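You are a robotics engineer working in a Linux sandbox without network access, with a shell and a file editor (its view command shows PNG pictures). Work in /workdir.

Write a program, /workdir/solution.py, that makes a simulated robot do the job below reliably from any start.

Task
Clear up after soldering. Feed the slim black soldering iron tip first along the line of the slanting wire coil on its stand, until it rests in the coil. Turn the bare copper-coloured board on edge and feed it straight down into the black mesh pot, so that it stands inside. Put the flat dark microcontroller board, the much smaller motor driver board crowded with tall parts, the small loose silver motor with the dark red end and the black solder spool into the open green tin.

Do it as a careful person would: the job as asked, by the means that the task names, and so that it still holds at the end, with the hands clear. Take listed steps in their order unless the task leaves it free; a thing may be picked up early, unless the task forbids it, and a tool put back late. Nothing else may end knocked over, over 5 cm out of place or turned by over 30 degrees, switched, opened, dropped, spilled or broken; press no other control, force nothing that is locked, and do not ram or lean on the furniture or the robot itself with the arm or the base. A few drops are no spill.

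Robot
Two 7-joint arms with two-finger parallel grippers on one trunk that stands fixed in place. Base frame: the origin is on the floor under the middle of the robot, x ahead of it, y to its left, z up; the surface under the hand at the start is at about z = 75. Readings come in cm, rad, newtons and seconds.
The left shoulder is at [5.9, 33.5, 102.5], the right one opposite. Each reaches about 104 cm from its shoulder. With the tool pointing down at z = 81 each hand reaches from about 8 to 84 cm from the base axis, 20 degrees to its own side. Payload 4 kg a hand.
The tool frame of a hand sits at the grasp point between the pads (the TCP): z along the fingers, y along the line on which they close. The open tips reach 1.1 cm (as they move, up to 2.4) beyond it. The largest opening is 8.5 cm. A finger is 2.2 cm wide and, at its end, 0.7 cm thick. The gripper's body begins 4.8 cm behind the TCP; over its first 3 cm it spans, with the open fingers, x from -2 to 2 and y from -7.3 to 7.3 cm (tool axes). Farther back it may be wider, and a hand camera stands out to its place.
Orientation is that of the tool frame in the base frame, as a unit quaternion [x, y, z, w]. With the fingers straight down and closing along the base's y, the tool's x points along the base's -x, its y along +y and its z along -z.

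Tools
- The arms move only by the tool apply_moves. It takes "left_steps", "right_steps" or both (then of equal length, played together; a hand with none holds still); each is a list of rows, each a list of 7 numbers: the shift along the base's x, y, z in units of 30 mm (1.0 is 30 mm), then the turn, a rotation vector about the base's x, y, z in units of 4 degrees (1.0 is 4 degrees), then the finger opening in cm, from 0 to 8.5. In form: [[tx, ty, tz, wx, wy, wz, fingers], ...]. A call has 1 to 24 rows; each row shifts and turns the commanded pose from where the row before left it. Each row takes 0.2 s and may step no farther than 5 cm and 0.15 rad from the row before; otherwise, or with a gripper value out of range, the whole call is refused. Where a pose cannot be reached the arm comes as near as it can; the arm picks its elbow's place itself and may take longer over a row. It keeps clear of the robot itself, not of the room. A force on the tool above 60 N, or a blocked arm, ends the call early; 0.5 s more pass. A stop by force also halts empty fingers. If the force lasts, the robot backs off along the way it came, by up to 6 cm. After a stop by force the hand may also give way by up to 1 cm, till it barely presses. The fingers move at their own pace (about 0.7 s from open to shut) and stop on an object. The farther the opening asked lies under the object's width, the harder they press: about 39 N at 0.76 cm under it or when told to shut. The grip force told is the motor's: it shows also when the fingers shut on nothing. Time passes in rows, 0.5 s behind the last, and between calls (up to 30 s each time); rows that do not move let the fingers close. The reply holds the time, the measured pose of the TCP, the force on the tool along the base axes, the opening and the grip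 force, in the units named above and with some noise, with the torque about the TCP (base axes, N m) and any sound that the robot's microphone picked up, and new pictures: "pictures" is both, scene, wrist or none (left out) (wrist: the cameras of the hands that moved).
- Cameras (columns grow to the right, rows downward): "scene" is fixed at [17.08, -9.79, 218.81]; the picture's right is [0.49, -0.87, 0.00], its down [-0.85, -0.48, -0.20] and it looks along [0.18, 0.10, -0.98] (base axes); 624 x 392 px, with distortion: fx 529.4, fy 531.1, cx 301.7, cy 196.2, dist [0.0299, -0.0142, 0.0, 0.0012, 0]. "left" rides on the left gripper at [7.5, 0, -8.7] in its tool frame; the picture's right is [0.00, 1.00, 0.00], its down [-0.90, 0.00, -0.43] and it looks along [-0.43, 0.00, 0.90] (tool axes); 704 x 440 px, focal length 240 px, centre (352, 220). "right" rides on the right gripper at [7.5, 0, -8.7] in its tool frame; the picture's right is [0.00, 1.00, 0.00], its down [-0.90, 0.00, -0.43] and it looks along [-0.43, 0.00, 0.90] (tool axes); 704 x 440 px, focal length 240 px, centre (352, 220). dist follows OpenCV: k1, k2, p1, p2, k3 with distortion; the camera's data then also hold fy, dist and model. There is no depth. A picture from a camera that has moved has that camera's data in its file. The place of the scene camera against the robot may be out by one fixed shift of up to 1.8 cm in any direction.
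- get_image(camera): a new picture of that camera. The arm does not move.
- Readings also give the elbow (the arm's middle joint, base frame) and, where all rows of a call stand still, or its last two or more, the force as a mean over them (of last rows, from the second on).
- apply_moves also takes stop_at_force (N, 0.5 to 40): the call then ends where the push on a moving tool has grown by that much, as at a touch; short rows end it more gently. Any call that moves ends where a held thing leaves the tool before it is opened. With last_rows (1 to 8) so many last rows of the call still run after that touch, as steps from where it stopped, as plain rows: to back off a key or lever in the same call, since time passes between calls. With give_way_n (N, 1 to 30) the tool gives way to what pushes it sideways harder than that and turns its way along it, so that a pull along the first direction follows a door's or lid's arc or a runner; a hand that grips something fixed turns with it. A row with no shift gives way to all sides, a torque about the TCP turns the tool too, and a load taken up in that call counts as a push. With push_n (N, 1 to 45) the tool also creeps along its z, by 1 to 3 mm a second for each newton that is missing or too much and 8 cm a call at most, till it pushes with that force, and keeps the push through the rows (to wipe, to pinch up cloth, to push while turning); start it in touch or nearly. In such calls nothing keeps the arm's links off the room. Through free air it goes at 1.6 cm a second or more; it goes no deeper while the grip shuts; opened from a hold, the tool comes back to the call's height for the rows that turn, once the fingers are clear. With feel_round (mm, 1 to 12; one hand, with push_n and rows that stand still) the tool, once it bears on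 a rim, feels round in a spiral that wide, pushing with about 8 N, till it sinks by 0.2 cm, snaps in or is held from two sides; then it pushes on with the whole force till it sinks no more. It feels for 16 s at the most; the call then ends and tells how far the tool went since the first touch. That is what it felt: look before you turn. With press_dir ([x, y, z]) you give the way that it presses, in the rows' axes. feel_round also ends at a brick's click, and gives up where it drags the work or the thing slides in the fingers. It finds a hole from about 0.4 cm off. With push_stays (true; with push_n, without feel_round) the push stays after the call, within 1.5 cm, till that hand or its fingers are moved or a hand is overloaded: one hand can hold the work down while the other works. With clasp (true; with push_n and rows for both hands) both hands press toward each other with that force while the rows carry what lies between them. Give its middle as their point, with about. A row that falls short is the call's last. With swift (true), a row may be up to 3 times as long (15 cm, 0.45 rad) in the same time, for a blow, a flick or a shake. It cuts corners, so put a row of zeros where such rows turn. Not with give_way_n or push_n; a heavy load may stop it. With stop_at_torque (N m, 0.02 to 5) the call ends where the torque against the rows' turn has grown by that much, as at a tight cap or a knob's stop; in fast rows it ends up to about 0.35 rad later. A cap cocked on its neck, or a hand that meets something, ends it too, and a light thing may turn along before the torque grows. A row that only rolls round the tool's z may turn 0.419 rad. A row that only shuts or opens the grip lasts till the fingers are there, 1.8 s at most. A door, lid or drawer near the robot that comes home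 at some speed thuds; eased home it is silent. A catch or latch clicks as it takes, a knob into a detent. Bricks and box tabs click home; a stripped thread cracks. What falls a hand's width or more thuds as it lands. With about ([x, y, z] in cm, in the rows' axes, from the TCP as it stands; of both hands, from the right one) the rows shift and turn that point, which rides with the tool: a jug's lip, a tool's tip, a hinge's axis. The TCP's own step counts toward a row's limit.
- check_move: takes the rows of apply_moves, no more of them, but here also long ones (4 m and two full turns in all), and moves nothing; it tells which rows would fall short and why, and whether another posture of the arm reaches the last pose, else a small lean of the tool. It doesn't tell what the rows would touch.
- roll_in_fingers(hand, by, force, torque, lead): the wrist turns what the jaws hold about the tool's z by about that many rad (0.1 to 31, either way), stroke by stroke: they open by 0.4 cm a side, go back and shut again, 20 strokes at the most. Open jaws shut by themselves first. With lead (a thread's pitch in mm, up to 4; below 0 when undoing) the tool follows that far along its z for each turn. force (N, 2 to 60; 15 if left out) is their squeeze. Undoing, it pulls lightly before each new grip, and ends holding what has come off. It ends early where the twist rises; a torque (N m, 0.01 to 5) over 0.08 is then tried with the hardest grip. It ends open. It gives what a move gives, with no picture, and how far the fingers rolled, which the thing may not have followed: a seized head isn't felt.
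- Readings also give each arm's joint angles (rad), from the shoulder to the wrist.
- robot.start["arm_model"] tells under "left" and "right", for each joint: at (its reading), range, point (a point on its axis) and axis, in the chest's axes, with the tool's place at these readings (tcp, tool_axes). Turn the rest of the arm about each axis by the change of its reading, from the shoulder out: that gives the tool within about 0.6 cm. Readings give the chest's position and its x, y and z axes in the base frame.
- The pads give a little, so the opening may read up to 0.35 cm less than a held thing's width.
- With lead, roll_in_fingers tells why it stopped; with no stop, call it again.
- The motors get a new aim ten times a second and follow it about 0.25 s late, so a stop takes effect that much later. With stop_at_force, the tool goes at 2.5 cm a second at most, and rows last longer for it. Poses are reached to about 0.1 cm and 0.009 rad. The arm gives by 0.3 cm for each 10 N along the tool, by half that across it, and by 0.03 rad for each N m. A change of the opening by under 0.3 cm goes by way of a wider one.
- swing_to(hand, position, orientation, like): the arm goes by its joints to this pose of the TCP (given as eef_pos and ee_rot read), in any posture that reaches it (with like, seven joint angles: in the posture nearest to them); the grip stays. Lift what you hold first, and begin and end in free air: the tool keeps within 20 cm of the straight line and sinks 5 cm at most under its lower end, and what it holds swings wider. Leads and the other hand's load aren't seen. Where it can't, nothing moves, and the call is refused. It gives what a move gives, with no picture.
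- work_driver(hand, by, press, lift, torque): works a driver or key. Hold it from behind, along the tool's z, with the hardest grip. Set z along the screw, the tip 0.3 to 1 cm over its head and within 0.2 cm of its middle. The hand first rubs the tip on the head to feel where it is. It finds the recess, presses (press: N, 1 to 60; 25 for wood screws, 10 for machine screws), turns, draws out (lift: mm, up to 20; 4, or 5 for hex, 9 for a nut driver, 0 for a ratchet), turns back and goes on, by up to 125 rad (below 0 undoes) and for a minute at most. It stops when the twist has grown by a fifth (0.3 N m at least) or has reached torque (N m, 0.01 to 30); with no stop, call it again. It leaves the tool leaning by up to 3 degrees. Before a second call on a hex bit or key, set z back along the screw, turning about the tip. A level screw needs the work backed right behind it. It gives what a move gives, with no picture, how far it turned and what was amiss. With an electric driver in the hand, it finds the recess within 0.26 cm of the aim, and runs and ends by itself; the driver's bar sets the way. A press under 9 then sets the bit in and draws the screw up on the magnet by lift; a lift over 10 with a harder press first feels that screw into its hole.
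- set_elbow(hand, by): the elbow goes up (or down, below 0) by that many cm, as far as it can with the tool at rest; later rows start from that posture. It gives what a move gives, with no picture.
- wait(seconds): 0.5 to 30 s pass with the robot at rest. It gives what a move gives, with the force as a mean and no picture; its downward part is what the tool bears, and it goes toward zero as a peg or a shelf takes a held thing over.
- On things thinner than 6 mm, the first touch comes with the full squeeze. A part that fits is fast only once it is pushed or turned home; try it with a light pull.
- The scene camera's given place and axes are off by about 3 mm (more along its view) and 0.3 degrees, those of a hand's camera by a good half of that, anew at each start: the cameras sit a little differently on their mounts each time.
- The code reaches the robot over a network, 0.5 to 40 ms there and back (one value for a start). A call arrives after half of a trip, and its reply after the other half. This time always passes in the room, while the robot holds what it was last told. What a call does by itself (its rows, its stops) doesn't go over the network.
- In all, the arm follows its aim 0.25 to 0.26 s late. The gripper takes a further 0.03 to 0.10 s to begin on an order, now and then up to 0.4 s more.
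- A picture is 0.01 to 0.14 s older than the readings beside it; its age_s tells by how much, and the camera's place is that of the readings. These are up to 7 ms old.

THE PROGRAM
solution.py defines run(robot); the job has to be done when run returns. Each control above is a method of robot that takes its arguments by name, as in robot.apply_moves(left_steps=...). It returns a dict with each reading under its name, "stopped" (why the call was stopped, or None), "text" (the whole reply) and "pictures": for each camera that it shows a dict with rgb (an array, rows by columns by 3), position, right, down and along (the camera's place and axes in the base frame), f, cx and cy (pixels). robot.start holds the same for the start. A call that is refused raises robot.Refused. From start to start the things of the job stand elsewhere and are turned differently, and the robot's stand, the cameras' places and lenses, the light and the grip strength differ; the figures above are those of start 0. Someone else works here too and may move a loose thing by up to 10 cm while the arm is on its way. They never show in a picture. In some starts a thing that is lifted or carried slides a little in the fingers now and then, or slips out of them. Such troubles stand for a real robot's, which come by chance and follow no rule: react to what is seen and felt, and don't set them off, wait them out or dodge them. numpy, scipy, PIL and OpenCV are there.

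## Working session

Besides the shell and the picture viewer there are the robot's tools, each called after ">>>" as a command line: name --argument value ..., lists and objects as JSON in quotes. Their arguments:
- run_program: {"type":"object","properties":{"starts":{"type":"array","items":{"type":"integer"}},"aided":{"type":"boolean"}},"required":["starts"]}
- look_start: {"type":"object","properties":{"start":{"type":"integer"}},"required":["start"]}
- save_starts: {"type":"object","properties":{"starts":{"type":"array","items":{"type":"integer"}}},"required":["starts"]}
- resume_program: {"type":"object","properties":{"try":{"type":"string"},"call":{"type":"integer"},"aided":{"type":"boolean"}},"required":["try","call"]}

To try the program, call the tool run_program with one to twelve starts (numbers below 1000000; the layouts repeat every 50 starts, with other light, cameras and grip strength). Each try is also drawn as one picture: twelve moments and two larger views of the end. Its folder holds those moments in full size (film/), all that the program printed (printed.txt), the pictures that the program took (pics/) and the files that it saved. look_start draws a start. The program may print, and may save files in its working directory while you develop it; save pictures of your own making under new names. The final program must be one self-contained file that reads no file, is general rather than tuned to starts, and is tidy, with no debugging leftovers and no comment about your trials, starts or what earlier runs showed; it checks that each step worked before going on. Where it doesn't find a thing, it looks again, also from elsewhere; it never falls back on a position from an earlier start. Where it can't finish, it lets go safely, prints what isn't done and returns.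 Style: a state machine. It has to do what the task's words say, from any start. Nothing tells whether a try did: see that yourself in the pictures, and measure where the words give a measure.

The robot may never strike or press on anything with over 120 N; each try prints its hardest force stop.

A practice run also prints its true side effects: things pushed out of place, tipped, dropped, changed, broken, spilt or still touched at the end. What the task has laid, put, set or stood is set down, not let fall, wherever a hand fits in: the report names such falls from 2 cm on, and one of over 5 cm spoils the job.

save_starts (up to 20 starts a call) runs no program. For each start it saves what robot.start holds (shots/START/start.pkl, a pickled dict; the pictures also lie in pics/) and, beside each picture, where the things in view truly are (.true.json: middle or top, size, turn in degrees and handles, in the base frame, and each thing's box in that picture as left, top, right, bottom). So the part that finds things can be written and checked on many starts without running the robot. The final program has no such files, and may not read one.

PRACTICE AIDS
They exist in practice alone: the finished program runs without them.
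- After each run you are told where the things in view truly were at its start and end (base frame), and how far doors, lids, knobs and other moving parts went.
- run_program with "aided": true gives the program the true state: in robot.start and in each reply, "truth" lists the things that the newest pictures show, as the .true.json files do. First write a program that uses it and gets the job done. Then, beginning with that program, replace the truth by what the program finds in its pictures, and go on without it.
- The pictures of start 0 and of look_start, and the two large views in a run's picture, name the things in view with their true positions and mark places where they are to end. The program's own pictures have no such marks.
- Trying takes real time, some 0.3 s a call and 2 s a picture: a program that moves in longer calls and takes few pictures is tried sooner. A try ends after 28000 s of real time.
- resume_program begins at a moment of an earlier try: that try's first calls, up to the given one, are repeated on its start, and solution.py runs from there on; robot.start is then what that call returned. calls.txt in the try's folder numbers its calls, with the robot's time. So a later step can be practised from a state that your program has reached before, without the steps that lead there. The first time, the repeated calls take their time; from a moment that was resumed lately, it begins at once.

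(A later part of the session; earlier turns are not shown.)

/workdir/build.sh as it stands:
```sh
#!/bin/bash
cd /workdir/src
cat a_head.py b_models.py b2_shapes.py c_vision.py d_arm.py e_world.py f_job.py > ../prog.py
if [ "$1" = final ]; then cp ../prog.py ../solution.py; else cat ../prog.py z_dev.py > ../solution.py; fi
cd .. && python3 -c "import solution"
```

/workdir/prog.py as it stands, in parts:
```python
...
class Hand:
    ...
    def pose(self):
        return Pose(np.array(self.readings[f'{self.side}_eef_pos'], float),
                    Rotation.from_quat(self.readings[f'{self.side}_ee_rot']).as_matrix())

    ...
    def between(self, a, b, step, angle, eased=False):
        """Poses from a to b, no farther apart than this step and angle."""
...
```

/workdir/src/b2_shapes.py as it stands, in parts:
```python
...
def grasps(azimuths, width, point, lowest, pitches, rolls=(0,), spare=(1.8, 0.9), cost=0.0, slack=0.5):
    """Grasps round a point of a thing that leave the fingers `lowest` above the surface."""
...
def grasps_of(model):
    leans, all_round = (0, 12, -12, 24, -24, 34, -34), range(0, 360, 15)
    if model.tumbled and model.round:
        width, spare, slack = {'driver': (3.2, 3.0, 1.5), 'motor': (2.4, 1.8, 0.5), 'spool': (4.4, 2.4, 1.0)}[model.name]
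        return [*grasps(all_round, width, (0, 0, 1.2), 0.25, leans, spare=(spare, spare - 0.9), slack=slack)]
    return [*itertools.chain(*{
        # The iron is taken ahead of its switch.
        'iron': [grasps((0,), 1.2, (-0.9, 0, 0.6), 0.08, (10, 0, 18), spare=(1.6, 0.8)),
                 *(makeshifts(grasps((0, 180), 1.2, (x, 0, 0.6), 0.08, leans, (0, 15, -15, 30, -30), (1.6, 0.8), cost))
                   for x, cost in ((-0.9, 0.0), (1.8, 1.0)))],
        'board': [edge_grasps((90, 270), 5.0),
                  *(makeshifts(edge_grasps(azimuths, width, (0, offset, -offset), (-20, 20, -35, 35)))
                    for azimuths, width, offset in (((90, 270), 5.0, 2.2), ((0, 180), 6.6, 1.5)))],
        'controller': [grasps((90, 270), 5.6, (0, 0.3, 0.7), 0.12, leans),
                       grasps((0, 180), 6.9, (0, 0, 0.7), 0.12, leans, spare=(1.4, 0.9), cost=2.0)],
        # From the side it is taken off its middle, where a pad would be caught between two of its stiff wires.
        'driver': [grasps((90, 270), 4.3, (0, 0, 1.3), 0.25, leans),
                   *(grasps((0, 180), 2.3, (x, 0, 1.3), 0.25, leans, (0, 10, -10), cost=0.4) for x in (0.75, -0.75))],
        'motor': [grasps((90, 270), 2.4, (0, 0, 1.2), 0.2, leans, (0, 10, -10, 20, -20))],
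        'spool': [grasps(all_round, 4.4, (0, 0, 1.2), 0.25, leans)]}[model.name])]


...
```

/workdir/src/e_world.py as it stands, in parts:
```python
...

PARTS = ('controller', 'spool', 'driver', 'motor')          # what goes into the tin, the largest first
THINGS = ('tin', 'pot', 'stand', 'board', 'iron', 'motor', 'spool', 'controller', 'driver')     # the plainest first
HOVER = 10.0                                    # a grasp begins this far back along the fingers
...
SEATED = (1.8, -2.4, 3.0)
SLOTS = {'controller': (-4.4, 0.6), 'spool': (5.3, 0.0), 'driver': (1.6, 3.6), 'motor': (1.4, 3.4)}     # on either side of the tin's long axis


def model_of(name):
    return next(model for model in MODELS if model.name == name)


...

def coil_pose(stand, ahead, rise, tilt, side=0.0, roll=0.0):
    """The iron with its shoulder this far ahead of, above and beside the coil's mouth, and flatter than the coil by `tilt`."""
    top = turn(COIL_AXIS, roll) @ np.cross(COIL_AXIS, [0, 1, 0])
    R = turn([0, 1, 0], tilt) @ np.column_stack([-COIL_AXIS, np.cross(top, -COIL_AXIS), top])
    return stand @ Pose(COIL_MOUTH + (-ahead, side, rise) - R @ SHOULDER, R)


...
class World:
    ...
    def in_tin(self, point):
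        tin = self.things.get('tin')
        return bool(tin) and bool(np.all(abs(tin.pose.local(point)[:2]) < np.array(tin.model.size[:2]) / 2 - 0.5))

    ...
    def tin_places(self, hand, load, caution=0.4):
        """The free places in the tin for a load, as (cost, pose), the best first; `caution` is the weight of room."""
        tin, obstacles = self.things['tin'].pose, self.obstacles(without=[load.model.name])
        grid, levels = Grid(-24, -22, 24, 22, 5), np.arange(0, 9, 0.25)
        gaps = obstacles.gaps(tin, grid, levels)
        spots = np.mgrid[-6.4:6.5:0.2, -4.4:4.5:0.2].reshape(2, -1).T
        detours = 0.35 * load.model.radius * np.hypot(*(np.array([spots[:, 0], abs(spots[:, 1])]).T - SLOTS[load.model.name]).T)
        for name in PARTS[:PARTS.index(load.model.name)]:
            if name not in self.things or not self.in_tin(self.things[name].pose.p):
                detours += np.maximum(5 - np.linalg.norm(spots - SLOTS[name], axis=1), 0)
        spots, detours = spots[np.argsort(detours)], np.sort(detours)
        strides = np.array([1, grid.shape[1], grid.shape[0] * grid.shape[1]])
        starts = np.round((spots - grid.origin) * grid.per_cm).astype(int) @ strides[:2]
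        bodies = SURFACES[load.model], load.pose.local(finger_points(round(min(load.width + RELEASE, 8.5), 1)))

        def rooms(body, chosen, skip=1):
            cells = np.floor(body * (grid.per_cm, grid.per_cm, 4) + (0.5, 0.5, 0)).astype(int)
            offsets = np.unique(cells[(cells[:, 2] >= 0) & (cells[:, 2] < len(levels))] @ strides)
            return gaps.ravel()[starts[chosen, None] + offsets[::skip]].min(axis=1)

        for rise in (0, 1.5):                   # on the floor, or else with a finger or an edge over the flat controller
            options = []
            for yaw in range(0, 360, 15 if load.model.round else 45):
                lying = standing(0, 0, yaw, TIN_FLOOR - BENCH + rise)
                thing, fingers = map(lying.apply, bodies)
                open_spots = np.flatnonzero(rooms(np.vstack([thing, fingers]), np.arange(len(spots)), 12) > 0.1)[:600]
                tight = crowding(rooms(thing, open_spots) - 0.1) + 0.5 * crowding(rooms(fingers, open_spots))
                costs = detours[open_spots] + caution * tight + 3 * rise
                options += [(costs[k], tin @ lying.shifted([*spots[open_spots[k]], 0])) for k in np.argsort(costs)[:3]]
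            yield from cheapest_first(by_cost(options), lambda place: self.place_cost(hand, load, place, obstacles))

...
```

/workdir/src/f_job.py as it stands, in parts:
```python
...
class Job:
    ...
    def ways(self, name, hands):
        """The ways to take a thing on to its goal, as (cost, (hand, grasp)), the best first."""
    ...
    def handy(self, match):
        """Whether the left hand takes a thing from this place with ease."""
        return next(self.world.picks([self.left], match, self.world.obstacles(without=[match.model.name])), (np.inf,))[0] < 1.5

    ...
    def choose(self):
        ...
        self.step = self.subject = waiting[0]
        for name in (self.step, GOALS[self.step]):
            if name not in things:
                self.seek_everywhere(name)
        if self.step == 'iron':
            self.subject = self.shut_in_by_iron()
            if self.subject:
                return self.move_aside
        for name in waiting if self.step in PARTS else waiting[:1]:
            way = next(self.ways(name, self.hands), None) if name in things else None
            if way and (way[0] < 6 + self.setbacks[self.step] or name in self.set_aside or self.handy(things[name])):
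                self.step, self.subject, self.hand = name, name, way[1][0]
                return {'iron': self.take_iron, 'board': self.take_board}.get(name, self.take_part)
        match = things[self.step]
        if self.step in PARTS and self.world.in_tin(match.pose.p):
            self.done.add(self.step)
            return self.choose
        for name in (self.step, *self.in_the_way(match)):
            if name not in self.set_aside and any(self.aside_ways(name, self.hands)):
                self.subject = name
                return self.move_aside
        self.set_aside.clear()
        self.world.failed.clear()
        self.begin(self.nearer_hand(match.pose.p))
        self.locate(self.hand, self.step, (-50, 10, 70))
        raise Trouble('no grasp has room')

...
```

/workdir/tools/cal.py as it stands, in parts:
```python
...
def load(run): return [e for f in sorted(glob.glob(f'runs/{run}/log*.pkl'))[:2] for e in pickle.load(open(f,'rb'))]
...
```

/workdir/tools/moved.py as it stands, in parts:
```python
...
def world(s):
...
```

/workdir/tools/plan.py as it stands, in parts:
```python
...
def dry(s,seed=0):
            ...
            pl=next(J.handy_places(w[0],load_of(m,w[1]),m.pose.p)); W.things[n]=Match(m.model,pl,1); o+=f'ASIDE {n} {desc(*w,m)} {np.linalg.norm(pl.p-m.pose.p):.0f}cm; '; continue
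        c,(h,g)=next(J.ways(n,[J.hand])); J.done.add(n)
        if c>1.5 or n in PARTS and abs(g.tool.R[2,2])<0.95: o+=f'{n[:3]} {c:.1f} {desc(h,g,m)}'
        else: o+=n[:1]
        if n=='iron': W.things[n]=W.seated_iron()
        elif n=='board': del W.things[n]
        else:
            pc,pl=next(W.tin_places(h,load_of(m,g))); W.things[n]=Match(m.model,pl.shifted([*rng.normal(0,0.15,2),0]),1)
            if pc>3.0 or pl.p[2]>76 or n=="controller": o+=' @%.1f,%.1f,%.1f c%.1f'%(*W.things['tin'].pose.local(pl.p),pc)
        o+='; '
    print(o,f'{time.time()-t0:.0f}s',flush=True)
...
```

```bash
cd /workdir && python3 -m tools.plan 0 1 2 3 2>&1 | cut -c1-220; cat > /tmp/e4.py <<'EOF'
from tools.ed import *
sub('b2_shapes.py', """        'motor': [grasps((90, 270), 2.4, (0, 0, 1.2), 0.2, leans, (0, 10, -10, 20, -20))],
""", """        'motor': [grasps((90, 270), 2.4, (0, 0, 1.2), 0.2, leans),
                  grasps((90, 270), 2.4, (0, 0, 1.2), 0.2, leans, (10, -10, 20, -20), cost=2.0)],
""")
sub('e_world.py', """PARTS = ('controller', 'spool', 'driver', 'motor')          # what goes into the tin, the largest first
""", """PARTS = ('controller', 'driver', 'motor', 'spool')          # what goes into the tin
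""")
sub('e_world.py', """        for name in PARTS[:PARTS.index(load.model.name)]:
            if name not in self.things or not self.in_tin(self.things[name].pose.p):
""", """        for name in ('controller', 'spool'):    # the large ones need their slots
            if name != load.model.name and not (name in self.things and self.in_tin(self.things[name].pose.p)):
""")
between('f_job.py', "        for name in waiting if self.step in PARTS else waiting[:1]:", "        if self.step in PARTS and self.world.in_tin(match.pose.p):", """        match = things[self.step]
        way = next(self.ways(self.step, self.hands), None)
        if way and (way[0] < 6 + self.setbacks[self.step] or self.step in self.set_aside or self.handy(match)):
            self.subject, self.hand = self.step, way[1][0]
            return {'iron': self.take_iron, 'board': self.take_board}.get(self.step, self.take_part)
""")
EOF
python3 -c "exec(open('/tmp/e4.py').read())" && ./build.sh && sed -i 's/if pc>3.0 or pl.p\[2\]>76 or n=="controller": o+=/if True: o+=/' tools/plan.py && (python3 -m tools.plan $(seq 0 19) > /tmp/p1.txt 2>&1 & python3 -m tools.plan $(seq 20 39) > /tmp/p2.txt 2>&1; wait); cat /tmp/p1.txt /tmp/p2.txt | sed -e 's/^\([0-9]*\):.*; \(c\|con [^@]*\) @/\1: c @/' | cut -c1-190
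```

```text
0: i; b; c @-4.0,-0.2,0.4 c2.2; s; d; mot 1.6 l-69 p0 r-20;  2s
1: i; boa 1.5 l-121 p20 r0; c @-4.0,0.2,0.4 c2.3; s; d; m;  2s
2: i; b; c @-4.0,0.2,0.4 c2.2; spo 2.2 l-77 p-34 r0 w4.4; d; mot 5.1 l71 p12 r0 @-2.8,-4.4,0.4 c6.4;  8s
3: i; ASIDE board r61 p20 r0 3cm; b; c @-4.0,0.2,0.4 c2.2; s; d; m;  1s
0: c @-4.0,-0.2,0.4 c2.2; d @1.8,3.4,0.4 c2.0; mot 3.3 l-69 p0 r-20 w2.4 @1.6,-3.4,0.4 c1.6; s @5.4,-0.2,0.4 c1.1;  2s
1: c @-4.0,0.2,0.4 c2.3; d @1.6,-4.4,0.4 c2.0; m @2.4,3.6,0.4 c2.4; s @5.4,-0.0,0.4 c1.4;  1s
2: c @-4.0,0.2,0.4 c2.2; d @2.2,-4.0,0.4 c2.3; m @2.4,3.6,0.4 c2.4; ASIDE spool l-77 p-34 r0 w4.4 8cm; spo 1.8 l-75 p0 r0 @5.6,-0.0,0.4 c2.2;  7s
3: c @-4.0,0.2,0.4 c2.2; d @2.2,-4.0,0.4 c2.3; m @2.4,3.6,0.4 c2.4; s @5.8,-0.0,0.4 c2.7;  2s
4: c @-4.0,0.2,0.4 c2.2; d @1.6,-4.4,0.4 c2.0; mot 2.7 l22 p0 r10 w2.4 @1.8,3.6,0.4 c1.4; s @5.2,0.0,0.4 c1.1;  2s
5: c @-4.0,0.2,0.4 c2.2; d @2.2,-4.0,0.4 c2.3; m @2.4,3.6,0.4 c2.4; s @5.8,-0.0,0.4 c2.7;  2s
6: c @-4.0,0.2,0.4 c2.2; d @2.2,-4.0,0.4 c2.3; mot 3.2 l21 p0 r-20 w2.4 @1.6,3.2,0.4 c1.1; s @5.4,-0.0,0.4 c1.7;  2s
7: c @-3.0,1.0,0.4 c3.9; d @1.8,-3.6,0.4 c0.9; mot 3.1 l-22 p-12 r0 @2.6,4.4,0.4 c3.5; s @5.4,-0.0,0.4 c1.5;  2s
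8: c @-4.0,-0.2,0.4 c2.2; d @1.6,4.4,0.4 c2.0; mot 5.8 l-70 p0 r-20 w2.4 @1.6,-3.2,0.4 c1.6; s @5.4,-0.0,0.4 c1.3;  2s
9: c @-4.0,0.2,0.4 c2.2; d @2.2,-4.0,0.4 c2.3; m @2.4,3.6,0.4 c2.4; spo 5.8 l-13 p12 r0 @5.8,-0.0,1.9 c7.2;  6s
10: c @-4.0,-0.2,0.4 c2.2; d @2.2,4.0,0.4 c2.3; mot 1.6 l-32 p24 r0 @1.8,-3.0,0.4 c2.5; spo 4.2 l-49 p0 r0 @5.4,0.0,1.9 c6.2;  4s
11: c @-4.0,-0.2,0.4 c2.2; dri 3.7 r29 p34 r0 @2.0,-2.8,0.4 c3.1; m @1.6,3.8,0.4 c1.6; s @5.6,-0.0,0.4 c2.9;  7s
12: c @-4.0,0.2,0.4 c2.2; d @2.2,-4.0,0.4 c2.3; mot 3.0 l-108 p-24 r0 @1.8,3.0,0.4 c2.5; s @5.6,0.0,0.4 c2.1;  2s
13: c @-4.0,-0.2,0.4 c2.2; d @1.6,-3.6,0.4 c1.9; mot 1.4 l-43 p24 r0 @1.8,3.0,0.4 c2.5; s @5.4,-0.0,0.4 c1.1;  2s
14: c @-4.0,-0.2,0.4 c2.2; d @2.2,4.0,0.4 c2.3; mot 3.3 l-17 p0 r-20 w2.4 @1.6,-3.2,0.4 c1.1; s @5.6,-0.0,0.4 c2.2;  2s
15: c @-4.0,-0.2,0.4 c2.2; d @1.6,4.4,0.4 c2.2; mot 1.6 l40 p34 r0 @1.8,-3.4,0.4 c1.9; s @5.2,-0.0,0.4 c1.1;  1s
16: c @-4.0,0.2,0.4 c2.2; d @2.2,-4.0,0.4 c2.3; m @2.4,3.6,0.4 c2.4; s @5.8,0.0,0.4 c2.7;  2s
17: c @-4.0,0.2,0.4 c2.2; d @2.2,-4.0,0.4 c2.3; m @2.4,3.6,0.4 c2.4; s @5.8,0.0,0.4 c2.7;  2s
18: c @-4.0,-0.2,0.4 c2.2; d @1.6,4.4,0.4 c2.0; m @2.4,-3.6,0.4 c2.4; s @5.4,0.0,0.4 c1.3;  1s
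19: c @-4.0,-0.2,0.4 c2.2; dri 1.4 l-43 p24 r0 @1.6,3.6,0.4 c1.6; m @2.4,-3.6,0.4 c2.4; s @5.4,0.0,0.4 c1.6;  2s
20: c @-4.0,0.2,0.4 c2.2; d @1.6,-4.4,0.4 c2.0; m @2.4,3.6,0.4 c2.4; s @5.4,-0.0,0.4 c1.2;  3s
21: c @-3.2,-1.2,0.4 c3.4; d @1.8,3.8,0.4 c1.1; mot 3.1 l83 p34 r0 @1.6,-3.4,0.4 c1.5; s @5.4,-0.0,0.4 c1.7;  2s
22: c @-3.2,-1.2,0.4 c3.7; d @1.6,3.8,0.4 c1.3; mot 2.0 l30 p34 r0 @1.6,-3.4,0.4 c2.7; spo 2.7 l111 p-24 r0 @5.8,-0.0,0.4 c3.3;  5s
23: c @-4.0,-0.2,0.4 c2.2; d @1.6,4.4,0.4 c2.0; mot 2.0 l-15 p24 r0 @2.0,-3.0,0.4 c2.5; s @5.2,0.0,0.4 c1.3;  1s
24: c @-4.0,-0.2,0.4 c2.2; dri 1.8 l-62 p0 r-10 @1.4,3.2,0.4 c1.8; m @2.4,-3.6,0.4 c2.4; s @5.4,-0.0,0.4 c1.1;  2s
25: c @-4.0,0.2,0.4 c2.2; d @2.2,-4.0,0.4 c2.3; m @2.4,3.6,0.4 c2.4; s @5.6,0.0,0.4 c2.2;  1s
26: c @-4.0,0.2,0.4 c2.2; d @1.6,-4.4,0.4 c2.0; m @2.4,3.6,0.4 c2.4; s @5.4,-0.0,0.4 c1.2;  1s
27: c @-4.0,0.2,0.4 c2.2; d @1.6,-4.4,0.4 c2.0; m @2.4,3.6,0.4 c2.4; s @5.4,-0.0,0.4 c1.2;  1s
28: c @-4.0,-0.2,0.4 c2.2; d @2.2,4.0,0.4 c2.3; m @2.4,-3.6,0.4 c2.4; s @5.8,-0.0,0.4 c3.2;  3s
29: c @-4.0,0.2,0.4 c2.2; d @1.4,-3.2,0.4 c1.8; m @2.4,3.2,0.4 c2.7; s @5.4,-0.2,0.4 c1.5;  2s
30: c @-3.0,-1.0,0.4 c3.9; d @1.8,3.6,0.4 c1.3; m @3.0,-4.0,0.4 c3.4; spo 6.1 l123 p-24 r0 @5.4,0.0,1.9 c6.6;  6s
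31 incomplete
32: c @-4.0,0.2,0.4 c2.2; d @2.2,-4.0,0.4 c2.3; m @2.4,3.6,0.4 c2.4; spo 5.4 l-83 p-12 r0 @5.6,0.0,1.9 c6.7;  5s
33: c @-4.0,-0.2,0.4 c2.2; d @1.4,3.2,0.4 c1.8; m @2.4,-3.6,0.4 c2.6; s @5.4,0.0,0.4 c1.7;  2s
34: c @-4.0,0.2,0.4 c2.2; dri 1.9 r87 p24 r0 @1.6,-3.6,0.4 c1.6; m @2.4,3.6,0.4 c2.4; spo 1.6 l-82 p-24 r0 @5.6,0.0,0.4 c2.2;  3s
35: c @-4.0,0.2,0.4 c2.2; d @1.6,-4.4,0.4 c2.0; mot 3.1 l-15 p-12 r-10 w2.4 @1.8,3.2,0.4 c1.7; s @5.4,-0.0,0.4 c1.3;  2s
36: c @-4.0,-0.2,0.4 c2.2; d @2.2,4.0,0.4 c2.3; m @2.4,-3.6,0.4 c2.4; spo 5.7 l79 p12 r0 @5.8,0.0,1.9 c7.2;  4s
37: c @-4.0,-0.2,0.4 c2.2; d @1.6,3.6,0.4 c1.4; mot 4.6 l1 p34 r16 w2.4 @1.6,-3.4,0.4 c1.0; s @5.2,-0.0,0.4 c0.8;  2s
38: c @-4.0,-0.2,0.4 c2.2; d @1.6,4.4,0.4 c2.0; m @2.4,-3.6,0.4 c2.4; s @5.2,0.4,0.4 c2.1;  1s
39: c @-4.0,-0.2,0.4 c2.2; d @2.2,4.0,0.4 c2.3; m @2.4,-3.6,0.4 c2.4; spo 1.7 l-90 p0 r0 @5.6,-0.0,0.4 c2.2;  4s
```

```bash
cd /workdir && cat > /tmp/e5.py <<'EOF'
from tools.ed import *
between('e_world.py', "        for name in ('controller', 'spool'):    # the large", "        spots, detours = spots[np.argsort", "")
sub('e_world.py', """                costs = detours[open_spots] + caution * tight + 3 * rise
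""", """                trespass = np.maximum(spots[open_spots, 0] + thing[:, 0].max() - SPOOL_END, 0) * (load.model.name != 'spool')
                costs = detours[open_spots] + caution * tight + 3 * rise + 3 * trespass
""")
between('e_world.py', "SLOTS = {", "\n\ndef model_of", """SLOTS = {'controller': (-4.4, 0.6), 'driver': (0.8, 4.0), 'motor': (1.2, 3.4), 'spool': (5.3, 0.0)}     # on either side of the tin's long axis
SPOOL_END = 3.3                                 # from this x on, the tin is kept free for the spool and the fingers round it
""")
EOF
python3 -c "exec(open('/tmp/e5.py').read())" && ./build.sh && (python3 -m tools.plan $(seq 0 19) > /tmp/p1.txt 2>&1 & python3 -m tools.plan $(seq 20 39) > /tmp/p2.txt 2>&1; wait); cat /tmp/p1.txt /tmp/p2.txt | sed -e 's/^\([0-9]*\):.*; \(c\|con [^@]*\) @/\1: c @/' -e 's/,0.4 c/ c/g' | cut -c1-170
```

```text
0: c @-4.0,-0.2 c2.2; d @0.8,4.4 c1.5; mot 3.3 l-69 p0 r-20 w2.4 @1.8,-3.0 c1.6; s @5.4,-0.0 c1.0;  2s
1: c @-4.0,0.2 c2.3; d @0.8,-4.4 c1.5; m @1.8,1.6 c2.7; s @5.6,-0.2 c2.1;  2s
2: c @-4.0,0.2 c2.2; d @0.8,-4.0 c2.3; m @1.8,1.6 c2.7; spo 3.5 l-92 p-24 r0 @5.6,-0.0 c2.6;  3s
3: c @-4.0,0.2 c2.2; d @0.8,-4.2 c2.2; m @1.8,1.6 c2.7; s @5.6,-0.4 c1.8;  1s
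4: c @-4.0,0.2 c2.2; d @0.8,-4.4 c1.5; mot 2.7 l22 p0 r10 w2.4 @1.8,2.6 c1.6; s @5.4,-0.2 c1.4;  2s
5: c @-4.0,0.2 c2.2; d @0.8,-4.0 c2.3; m @1.8,1.6 c2.7; s @5.6,-0.6 c2.2;  2s
6: c @-4.0,0.2 c2.2; d @0.8,-4.0 c2.4; mot 3.2 l21 p0 r-20 w2.4 @1.8,3.0 c1.1; s @5.2,-0.2 c1.0;  1s
7: c @-3.0,1.0 c3.9; d @0.8,-4.2 c1.5; mot 4.7 l-22 p-12 r0 @2.6,4.4 c5.2; s @5.2,-0.0 c1.1;  3s
8: c @-4.0,-0.2 c2.2; d @0.8,4.4 c1.5; mot 5.8 l-70 p0 r-20 w2.4 @1.8,-3.0 c1.5; s @5.4,-0.0 c1.0;  2s
9: c @-4.0,0.2 c2.2; d @0.8,-4.2 c2.3; m @1.8,1.6 c2.7; s @5.6,-0.0 c1.9;  2s
10: c @-4.0,-0.2 c2.2; d @0.8,4.0 c2.3; mot 2.0 l-32 p24 r0 @1.4,-3.0 c2.9; s @5.2,0.0 c0.7;  2s
11: c @-4.0,-0.2 c2.2; dri 5.3 r119 p34 r0 w2.3 @0.8,-3.8 c3.5; m @1.6,3.8 c1.7; s @5.0,-0.0 c0.9;  7s
12: c @-4.0,0.2 c2.2; d @0.8,-4.2 c2.2; mot 3.3 l-108 p-24 r0 @1.4,3.0 c2.9; s @5.2,0.0 c0.7;  2s
13: c @-4.0,-0.2 c2.2; d @1.0,3.6 c2.0; mot 1.9 l137 p-12 r0 @1.2,-4.4 c2.9; s @5.0,-0.0 c0.6;  2s
14: c @-4.0,-0.2 c2.2; d @0.8,4.0 c2.4; mot 3.3 l-17 p0 r-20 w2.4 @1.8,-3.0 c1.1; s @5.4,-0.0 c1.0;  2s
15: c @-4.0,-0.2 c2.2; d @0.8,4.4 c1.8; mot 2.0 l40 p34 r0 @1.4,-3.4 c2.4; s @5.2,-0.0 c0.7;  1s
16: c @-4.0,0.2 c2.2; d @0.8,-4.0 c2.3; m @1.8,1.6 c2.7; s @5.6,-0.2 c1.7;  1s
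17: c @-4.0,0.2 c2.2; d @0.8,-4.0 c2.3; m @1.8,1.6 c2.7; s @5.6,-0.4 c2.2;  1s
18: c @-4.0,-0.2 c2.2; d @0.8,4.4 c1.5; m @1.8,-1.6 c2.7; s @5.6,0.2 c1.7;  2s
19: c @-4.0,-0.2 c2.2; dri 1.5 l-43 p24 r0 @1.0,3.6 c2.2; m @1.8,-1.8 c2.8; s @5.6,0.2 c2.2;  2s
20: c @-4.0,0.2 c2.2; d @0.8,-4.4 c1.5; m @1.8,1.6 c2.7; s @5.6,-0.2 c1.7;  3s
21: c @-3.2,-1.2 c3.4; d @1.6,3.4 c2.8; mot 3.1 l83 p34 r0 @1.4,-3.4 c1.8; s @5.2,-0.0 c1.4;  3s
22: c @-3.2,-1.2 c3.7; d @1.8,3.4 c3.0; mot 2.3 l30 p34 r0 @1.4,-3.4 c3.0; spo 1.5 l81 p34 r0 @5.6,-0.0 c2.1;  5s
23: c @-4.0,-0.2 c2.2; d @0.8,4.4 c1.5; mot 2.4 l-15 p24 r0 @1.4,-3.0 c2.8; s @5.2,0.0 c0.7;  1s
24: c @-4.0,-0.2 c2.2; dri 1.5 l28 p24 r0 @0.8,4.4 c2.0; m @1.8,-1.6 c2.7; s @5.6,0.2 c1.7;  2s
25: c @-4.0,0.2 c2.2; d @0.8,-4.2 c2.2; m @1.8,1.6 c2.7; s @5.6,-0.2 c1.9;  1s
26: c @-4.0,0.2 c2.2; d @0.8,-4.4 c1.5; m @1.8,1.6 c2.7; s @5.6,-0.2 c1.7;  1s
27: c @-4.0,0.2 c2.2; d @0.8,-4.4 c1.5; m @1.8,1.6 c2.7; s @5.6,-0.2 c1.7;  1s
28: c @-4.0,-0.2 c2.2; d @0.8,4.0 c2.3; m @1.8,-1.6 c2.7; s @5.6,0.4 c2.2;  2s
29: c @-4.0,0.2 c2.2; d @1.4,-3.2 c2.5; mot 1.6 l-35 p12 r0 @2.4,3.2 c3.1; s @5.4,-0.2 c1.5;  3s
30: c @-3.0,-1.0 c3.9; d @1.0,4.2 c2.0; mot 3.9 l46 p-12 r0 @2.6,-4.4 c5.4; spo 2.3 l123 p-24 r0 @3.8,0.2 c2.8;  6s
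31 incomplete
32: c @-4.0,0.2 c2.2; d @0.8,-4.0 c2.3; m @1.8,1.6 c2.7; s @5.6,0.0 c2.0;  2s
33: c @-4.0,-0.2 c2.2; d @1.2,3.4 c2.4; m @1.8,-1.8 c2.8; s @5.6,-0.0 c1.5;  2s
34: c @-4.0,0.2 c2.2; dri 2.1 r87 p24 r0 @1.0,-3.6 c2.2; m @1.8,1.8 c2.8; spo 1.8 l-82 p-24 r0 @5.4,-0.8 c2.4;  4s
35: c @-4.0,0.2 c2.2; d @1.0,-4.4 c1.8; mot 3.1 l-15 p-12 r-10 w2.4 @1.8,3.2 c1.6; s @5.2,-0.2 c0.8;  2s
36: c @-4.0,-0.2 c2.2; d @0.8,4.0 c2.3; m @1.8,-1.6 c2.7; s @5.6,0.2 c1.7;  2s
37: c @-4.0,-0.2 c2.2; d @1.0,3.6 c2.0; mot 4.6 l1 p34 r16 w2.4 @1.6,-3.4 c1.4; s @5.2,-0.0 c0.6;  2s
38: c @-4.0,-0.2 c2.2; d @0.8,4.4 c1.5; m @1.8,-1.6 c2.7; spo 1.7 l-13 p12 r0 @5.4,0.8 c3.0;  3s
39: c @-4.0,-0.2 c2.2; d @0.8,4.0 c2.4; m @1.8,-1.6 c2.7; s @5.6,-0.0 c2.0;  2s
```

```bash
cd /workdir && python3 - <<'EOF'
import json,glob
f=sorted(glob.glob('shots/*/pics/*left*.true.json'))
seen=set()
for p in f:
    d=json.load(open(p)); d=d if isinstance(d,list) else d.get('things',d)
    for t in d:
        if t['name'] in('small brushed motor','solder spool','motor driver board','microcontroller board','battery tin') and 'size' in t and (t['name'],'top' in t) not in seen: seen.add((t['name'],'top' in t)); print({k:v for k,v in t.items() if k!='box'})
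EOF
ls runs/044_start151/pics | tail -4
```

```text
{'name': 'microcontroller board', 'centre': [40.2, -16.8, 75.7], 'size': [5.6, 6.9, 1.4], 'yaw': 108.0, 'tilt': 0, 'foot_top_z': [75.0, 76.4]}
{'name': 'battery tin', 'top': [50.0, 22.0, 75.4], 'size': [16.4, 12.4], 'yaw': -90.0}
{'name': 'motor driver board', 'centre': [65.6, 15.9, 76.4], 'size': [4.4, 2.4, 2.7], 'yaw': 176.0, 'tilt': 0, 'foot_top_z': [75.0, 77.7]}
{'name': 'small brushed motor', 'centre': [38.8, 19.0, 76.2], 'size': [2.4, 2.7, 2.4], 'yaw': 21.0, 'tilt': 0, 'foot_top_z': [75.0, 77.4]}
{'name': 'solder spool', 'centre': [37.3, 36.8, 76.7], 'size': [4.4, 4.4, 3.4], 'yaw': 97.0, 'tilt': 0, 'foot_top_z': [75.0, 78.4]}
{'name': 'battery tin', 'centre': [50.0, 22.0, 77.5], 'size': [17.0, 13.0, 5.0], 'yaw': -90.0, 'tilt': 0, 'foot_top_z': [75.0, 80.0]}
346_left.json
346_left.png
349_left.json
349_left.png
```

```bash
cd /workdir && cat > /tmp/e6.py <<'EOF'
from tools.ed import *
sub('e_world.py', """                trespass = np.maximum(spots[open_spots, 0] + thing[:, 0].max() - SPOOL_END, 0) * (load.model.name != 'spool')
                costs = detours[open_spots] + caution * tight + 3 * rise + 3 * trespass
""", """                costs = detours[open_spots] + caution * tight + 3 * rise
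                if load.model.name != 'spool':
                    costs += 3 * trespass(spots[open_spots, None] + thing[:, :2])
""")
sub('e_world.py', """SPOOL_END = 3.3                                 # from this x on, the tin is kept free for the spool and the fingers round it
""", "")
sub('e_world.py', """def coil_pose(stand, ahead""", '''def trespass(points):
    """How far each set of points reaches into the end of the tin that is kept for the spool and the fingers round it."""
    return np.max(points[..., 0] - 2.4 - 0.6 * np.minimum(abs(points[..., 1]), 2.3), axis=-1, initial=0)


def coil_pose(stand, ahead''')
EOF
python3 -c "exec(open('/tmp/e6.py').read())" && ./build.sh && (python3 -m tools.plan $(seq 0 19) > /tmp/p1.txt 2>&1 & python3 -m tools.plan $(seq 20 39) > /tmp/p2.txt 2>&1; wait); cat /tmp/p1.txt /tmp/p2.txt | sed -e 's/^\([0-9]*\):.*; \(c\|con [^@]*\) @/\1: c @/' -e 's/,0.4 c/ c/g' | cut -c1-150
```

```text
0: c @-4.0,-0.2 c2.2; d @0.8,4.4 c1.5; mot 3.3 l-69 p0 r-20 w2.4 @1.8,-3.0 c1.6; s @5.4,-0.0 c1.0;  3s
1: c @-4.0,0.2 c2.3; d @0.8,-4.4 c1.5; m @2.4,3.4 c2.2; s @5.4,-0.2 c1.1;  2s
2: c @-4.0,0.2 c2.2; d @0.8,-4.0 c2.3; m @2.4,3.4 c2.2; spo 3.1 l-92 p-24 r0 @5.6,-0.0 c2.2;  3s
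3: c @-4.0,0.2 c2.2; d @0.8,-4.2 c2.2; m @2.4,3.4 c2.2; s @5.4,-0.0 c1.0;  1s
4: c @-4.0,0.2 c2.2; d @0.8,-4.4 c1.5; mot 2.6 l22 p-12 r0 @2.4,3.4 c2.2; s @5.4,-0.2 c1.3;  2s
5: c @-4.0,0.2 c2.2; d @0.8,-4.0 c2.3; m @2.4,3.4 c2.2; s @5.4,0.0 c1.0;  1s
6: c @-4.0,0.2 c2.2; d @0.8,-4.0 c2.4; mot 3.2 l21 p0 r-20 w2.4 @1.8,3.0 c1.1; s @5.2,-0.2 c1.0;  1s
7: c @-3.0,1.0 c3.9; d @1.2,-3.8 c1.5; mot 3.3 l-22 p-12 r0 @2.6,4.4 c3.8; s @5.2,-0.0 c1.1;  2s
8: c @-4.0,-0.2 c2.2; d @0.8,4.4 c1.5; mot 5.8 l-70 p0 r-20 w2.4 @1.8,-3.0 c1.5; s @5.4,-0.0 c1.0;  2s
9: c @-4.0,0.2 c2.2; d @0.8,-4.2 c2.3; m @2.4,3.4 c2.2; s @5.4,-0.2 c1.5;  1s
10: c @-4.0,-0.2 c2.2; d @0.8,4.0 c2.3; mot 1.3 l-32 p24 r0 @2.0,-2.8 c2.2; s @5.4,0.0 c1.2;  2s
11: c @-4.0,-0.2 c2.2; dri 5.3 r119 p34 r0 w2.3 @0.8,-3.8 c3.5; m @2.4,3.2 c2.7; s @5.2,-0.6 c1.6;  7s
12: c @-4.0,0.2 c2.2; d @0.8,-4.2 c2.2; mot 2.7 l-108 p-24 r0 @2.0,2.8 c2.3; s @5.2,0.0 c1.2;  2s
13: c @-4.0,-0.2 c2.2; d @1.0,3.6 c2.0; m @2.4,-3.4 c2.2; s @5.4,0.2 c1.1;  2s
14: c @-4.0,-0.2 c2.2; d @0.8,4.0 c2.4; mot 3.3 l-17 p0 r-20 w2.4 @1.8,-3.0 c1.1; s @5.4,-0.0 c1.0;  2s
15: c @-4.0,-0.2 c2.2; d @0.8,4.4 c1.8; mot 1.6 l40 p34 r0 @1.8,-3.2 c2.0; s @5.2,-0.0 c1.0;  1s
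16: c @-4.0,0.2 c2.2; d @0.8,-4.0 c2.3; m @2.4,3.4 c2.2; s @5.4,-0.2 c1.1;  1s
17: c @-4.0,0.2 c2.2; d @0.8,-4.0 c2.3; m @2.4,3.4 c2.2; s @5.4,0.0 c1.0;  1s
18: c @-4.0,-0.2 c2.2; d @0.8,4.4 c1.5; m @2.4,-3.4 c2.2; s @5.4,0.2 c1.1;  1s
19: c @-4.0,-0.2 c2.2; dri 1.5 l-43 p24 r0 @1.0,3.6 c2.2; m @2.4,-3.4 c2.2; s @5.4,0.2 c1.7;  2s
20: c @-4.0,0.2 c2.2; d @0.8,-4.4 c1.5; m @2.4,3.4 c2.2; s @5.4,-0.2 c1.5;  3s
21: c @-3.2,-1.2 c3.4; d @1.6,3.4 c2.8; mot 3.1 l83 p34 r0 @1.6,-3.4 c1.7; s @5.2,-0.0 c1.4;  4s
22: c @-3.2,-1.2 c3.7; d @1.2,4.2 c1.8; mot 2.2 l30 p34 r0 @1.8,-3.2 c2.8; spo 2.1 l111 p-24 r0 @5.6,-0.0 c2.6;  5s
23: c @-4.0,-0.2 c2.2; d @0.8,4.4 c1.5; mot 1.7 l-15 p24 r0 @2.0,-2.8 c2.2; s @5.2,0.0 c1.2;  1s
24: c @-4.0,-0.2 c2.2; dri 1.5 l28 p24 r0 @0.8,4.4 c2.0; m @2.4,-3.4 c2.2; s @5.4,0.2 c1.2;  2s
25: c @-4.0,0.2 c2.2; d @0.8,-4.2 c2.2; m @2.4,3.4 c2.2; s @5.4,-0.2 c1.1;  1s
26: c @-4.0,0.2 c2.2; d @0.8,-4.4 c1.5; m @2.4,3.4 c2.2; s @5.4,-0.2 c1.2;  1s
27: c @-4.0,0.2 c2.2; d @0.8,-4.4 c1.5; m @2.4,3.4 c2.2; s @5.4,-0.2 c1.2;  1s
28: c @-4.0,-0.2 c2.2; d @0.8,4.0 c2.3; m @2.4,-3.4 c2.2; s @5.4,0.2 c1.3;  2s
29: c @-4.0,0.2 c2.2; d @1.4,-3.2 c2.5; m @2.4,3.2 c2.6; s @5.4,-0.2 c1.5;  2s
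30: c @-3.0,-1.0 c3.9; d @1.4,4.0 c2.0; mot 2.4 l46 p-12 r0 @2.6,-4.4 c4.0; spo 5.3 l-27 p34 r0 @5.2,-0.0,1.9 c5.9;  6s
31 incomplete
32: c @-4.0,0.2 c2.2; d @0.8,-4.0 c2.3; m @2.4,3.4 c2.2; s @5.4,-0.0 c1.4;  2s
33: c @-4.0,-0.2 c2.2; d @1.2,3.4 c2.4; m @2.4,-3.4 c2.3; s @5.4,0.2 c1.8;  2s
34: c @-4.0,0.2 c2.2; dri 2.1 r87 p24 r0 @1.0,-3.6 c2.2; m @2.4,3.4 c2.2; spo 1.4 l-82 p-24 r0 @5.2,-0.8 c1.8;  3s
35: c @-4.0,0.2 c2.2; d @1.0,-4.4 c1.8; mot 3.1 l-15 p-12 r-10 w2.4 @1.8,3.2 c1.6; s @5.2,-0.2 c0.8;  2s
36: c @-4.0,-0.2 c2.2; d @0.8,4.0 c2.3; m @2.4,-3.4 c2.2; s @5.4,0.2 c1.5;  1s
37: c @-4.0,-0.2 c2.2; d @1.0,3.6 c2.0; mot 4.6 l1 p34 r16 w2.4 @1.6,-3.4 c1.4; s @5.2,-0.0 c0.6;  2s
38: c @-4.0,-0.2 c2.2; d @0.8,4.4 c1.5; m @2.4,-3.4 c2.2; s @5.2,0.6 c2.0;  1s
39: c @-4.0,-0.2 c2.2; d @0.8,4.0 c2.4; m @2.4,-3.4 c2.2; s @5.2,0.4 c1.5;  1s
```

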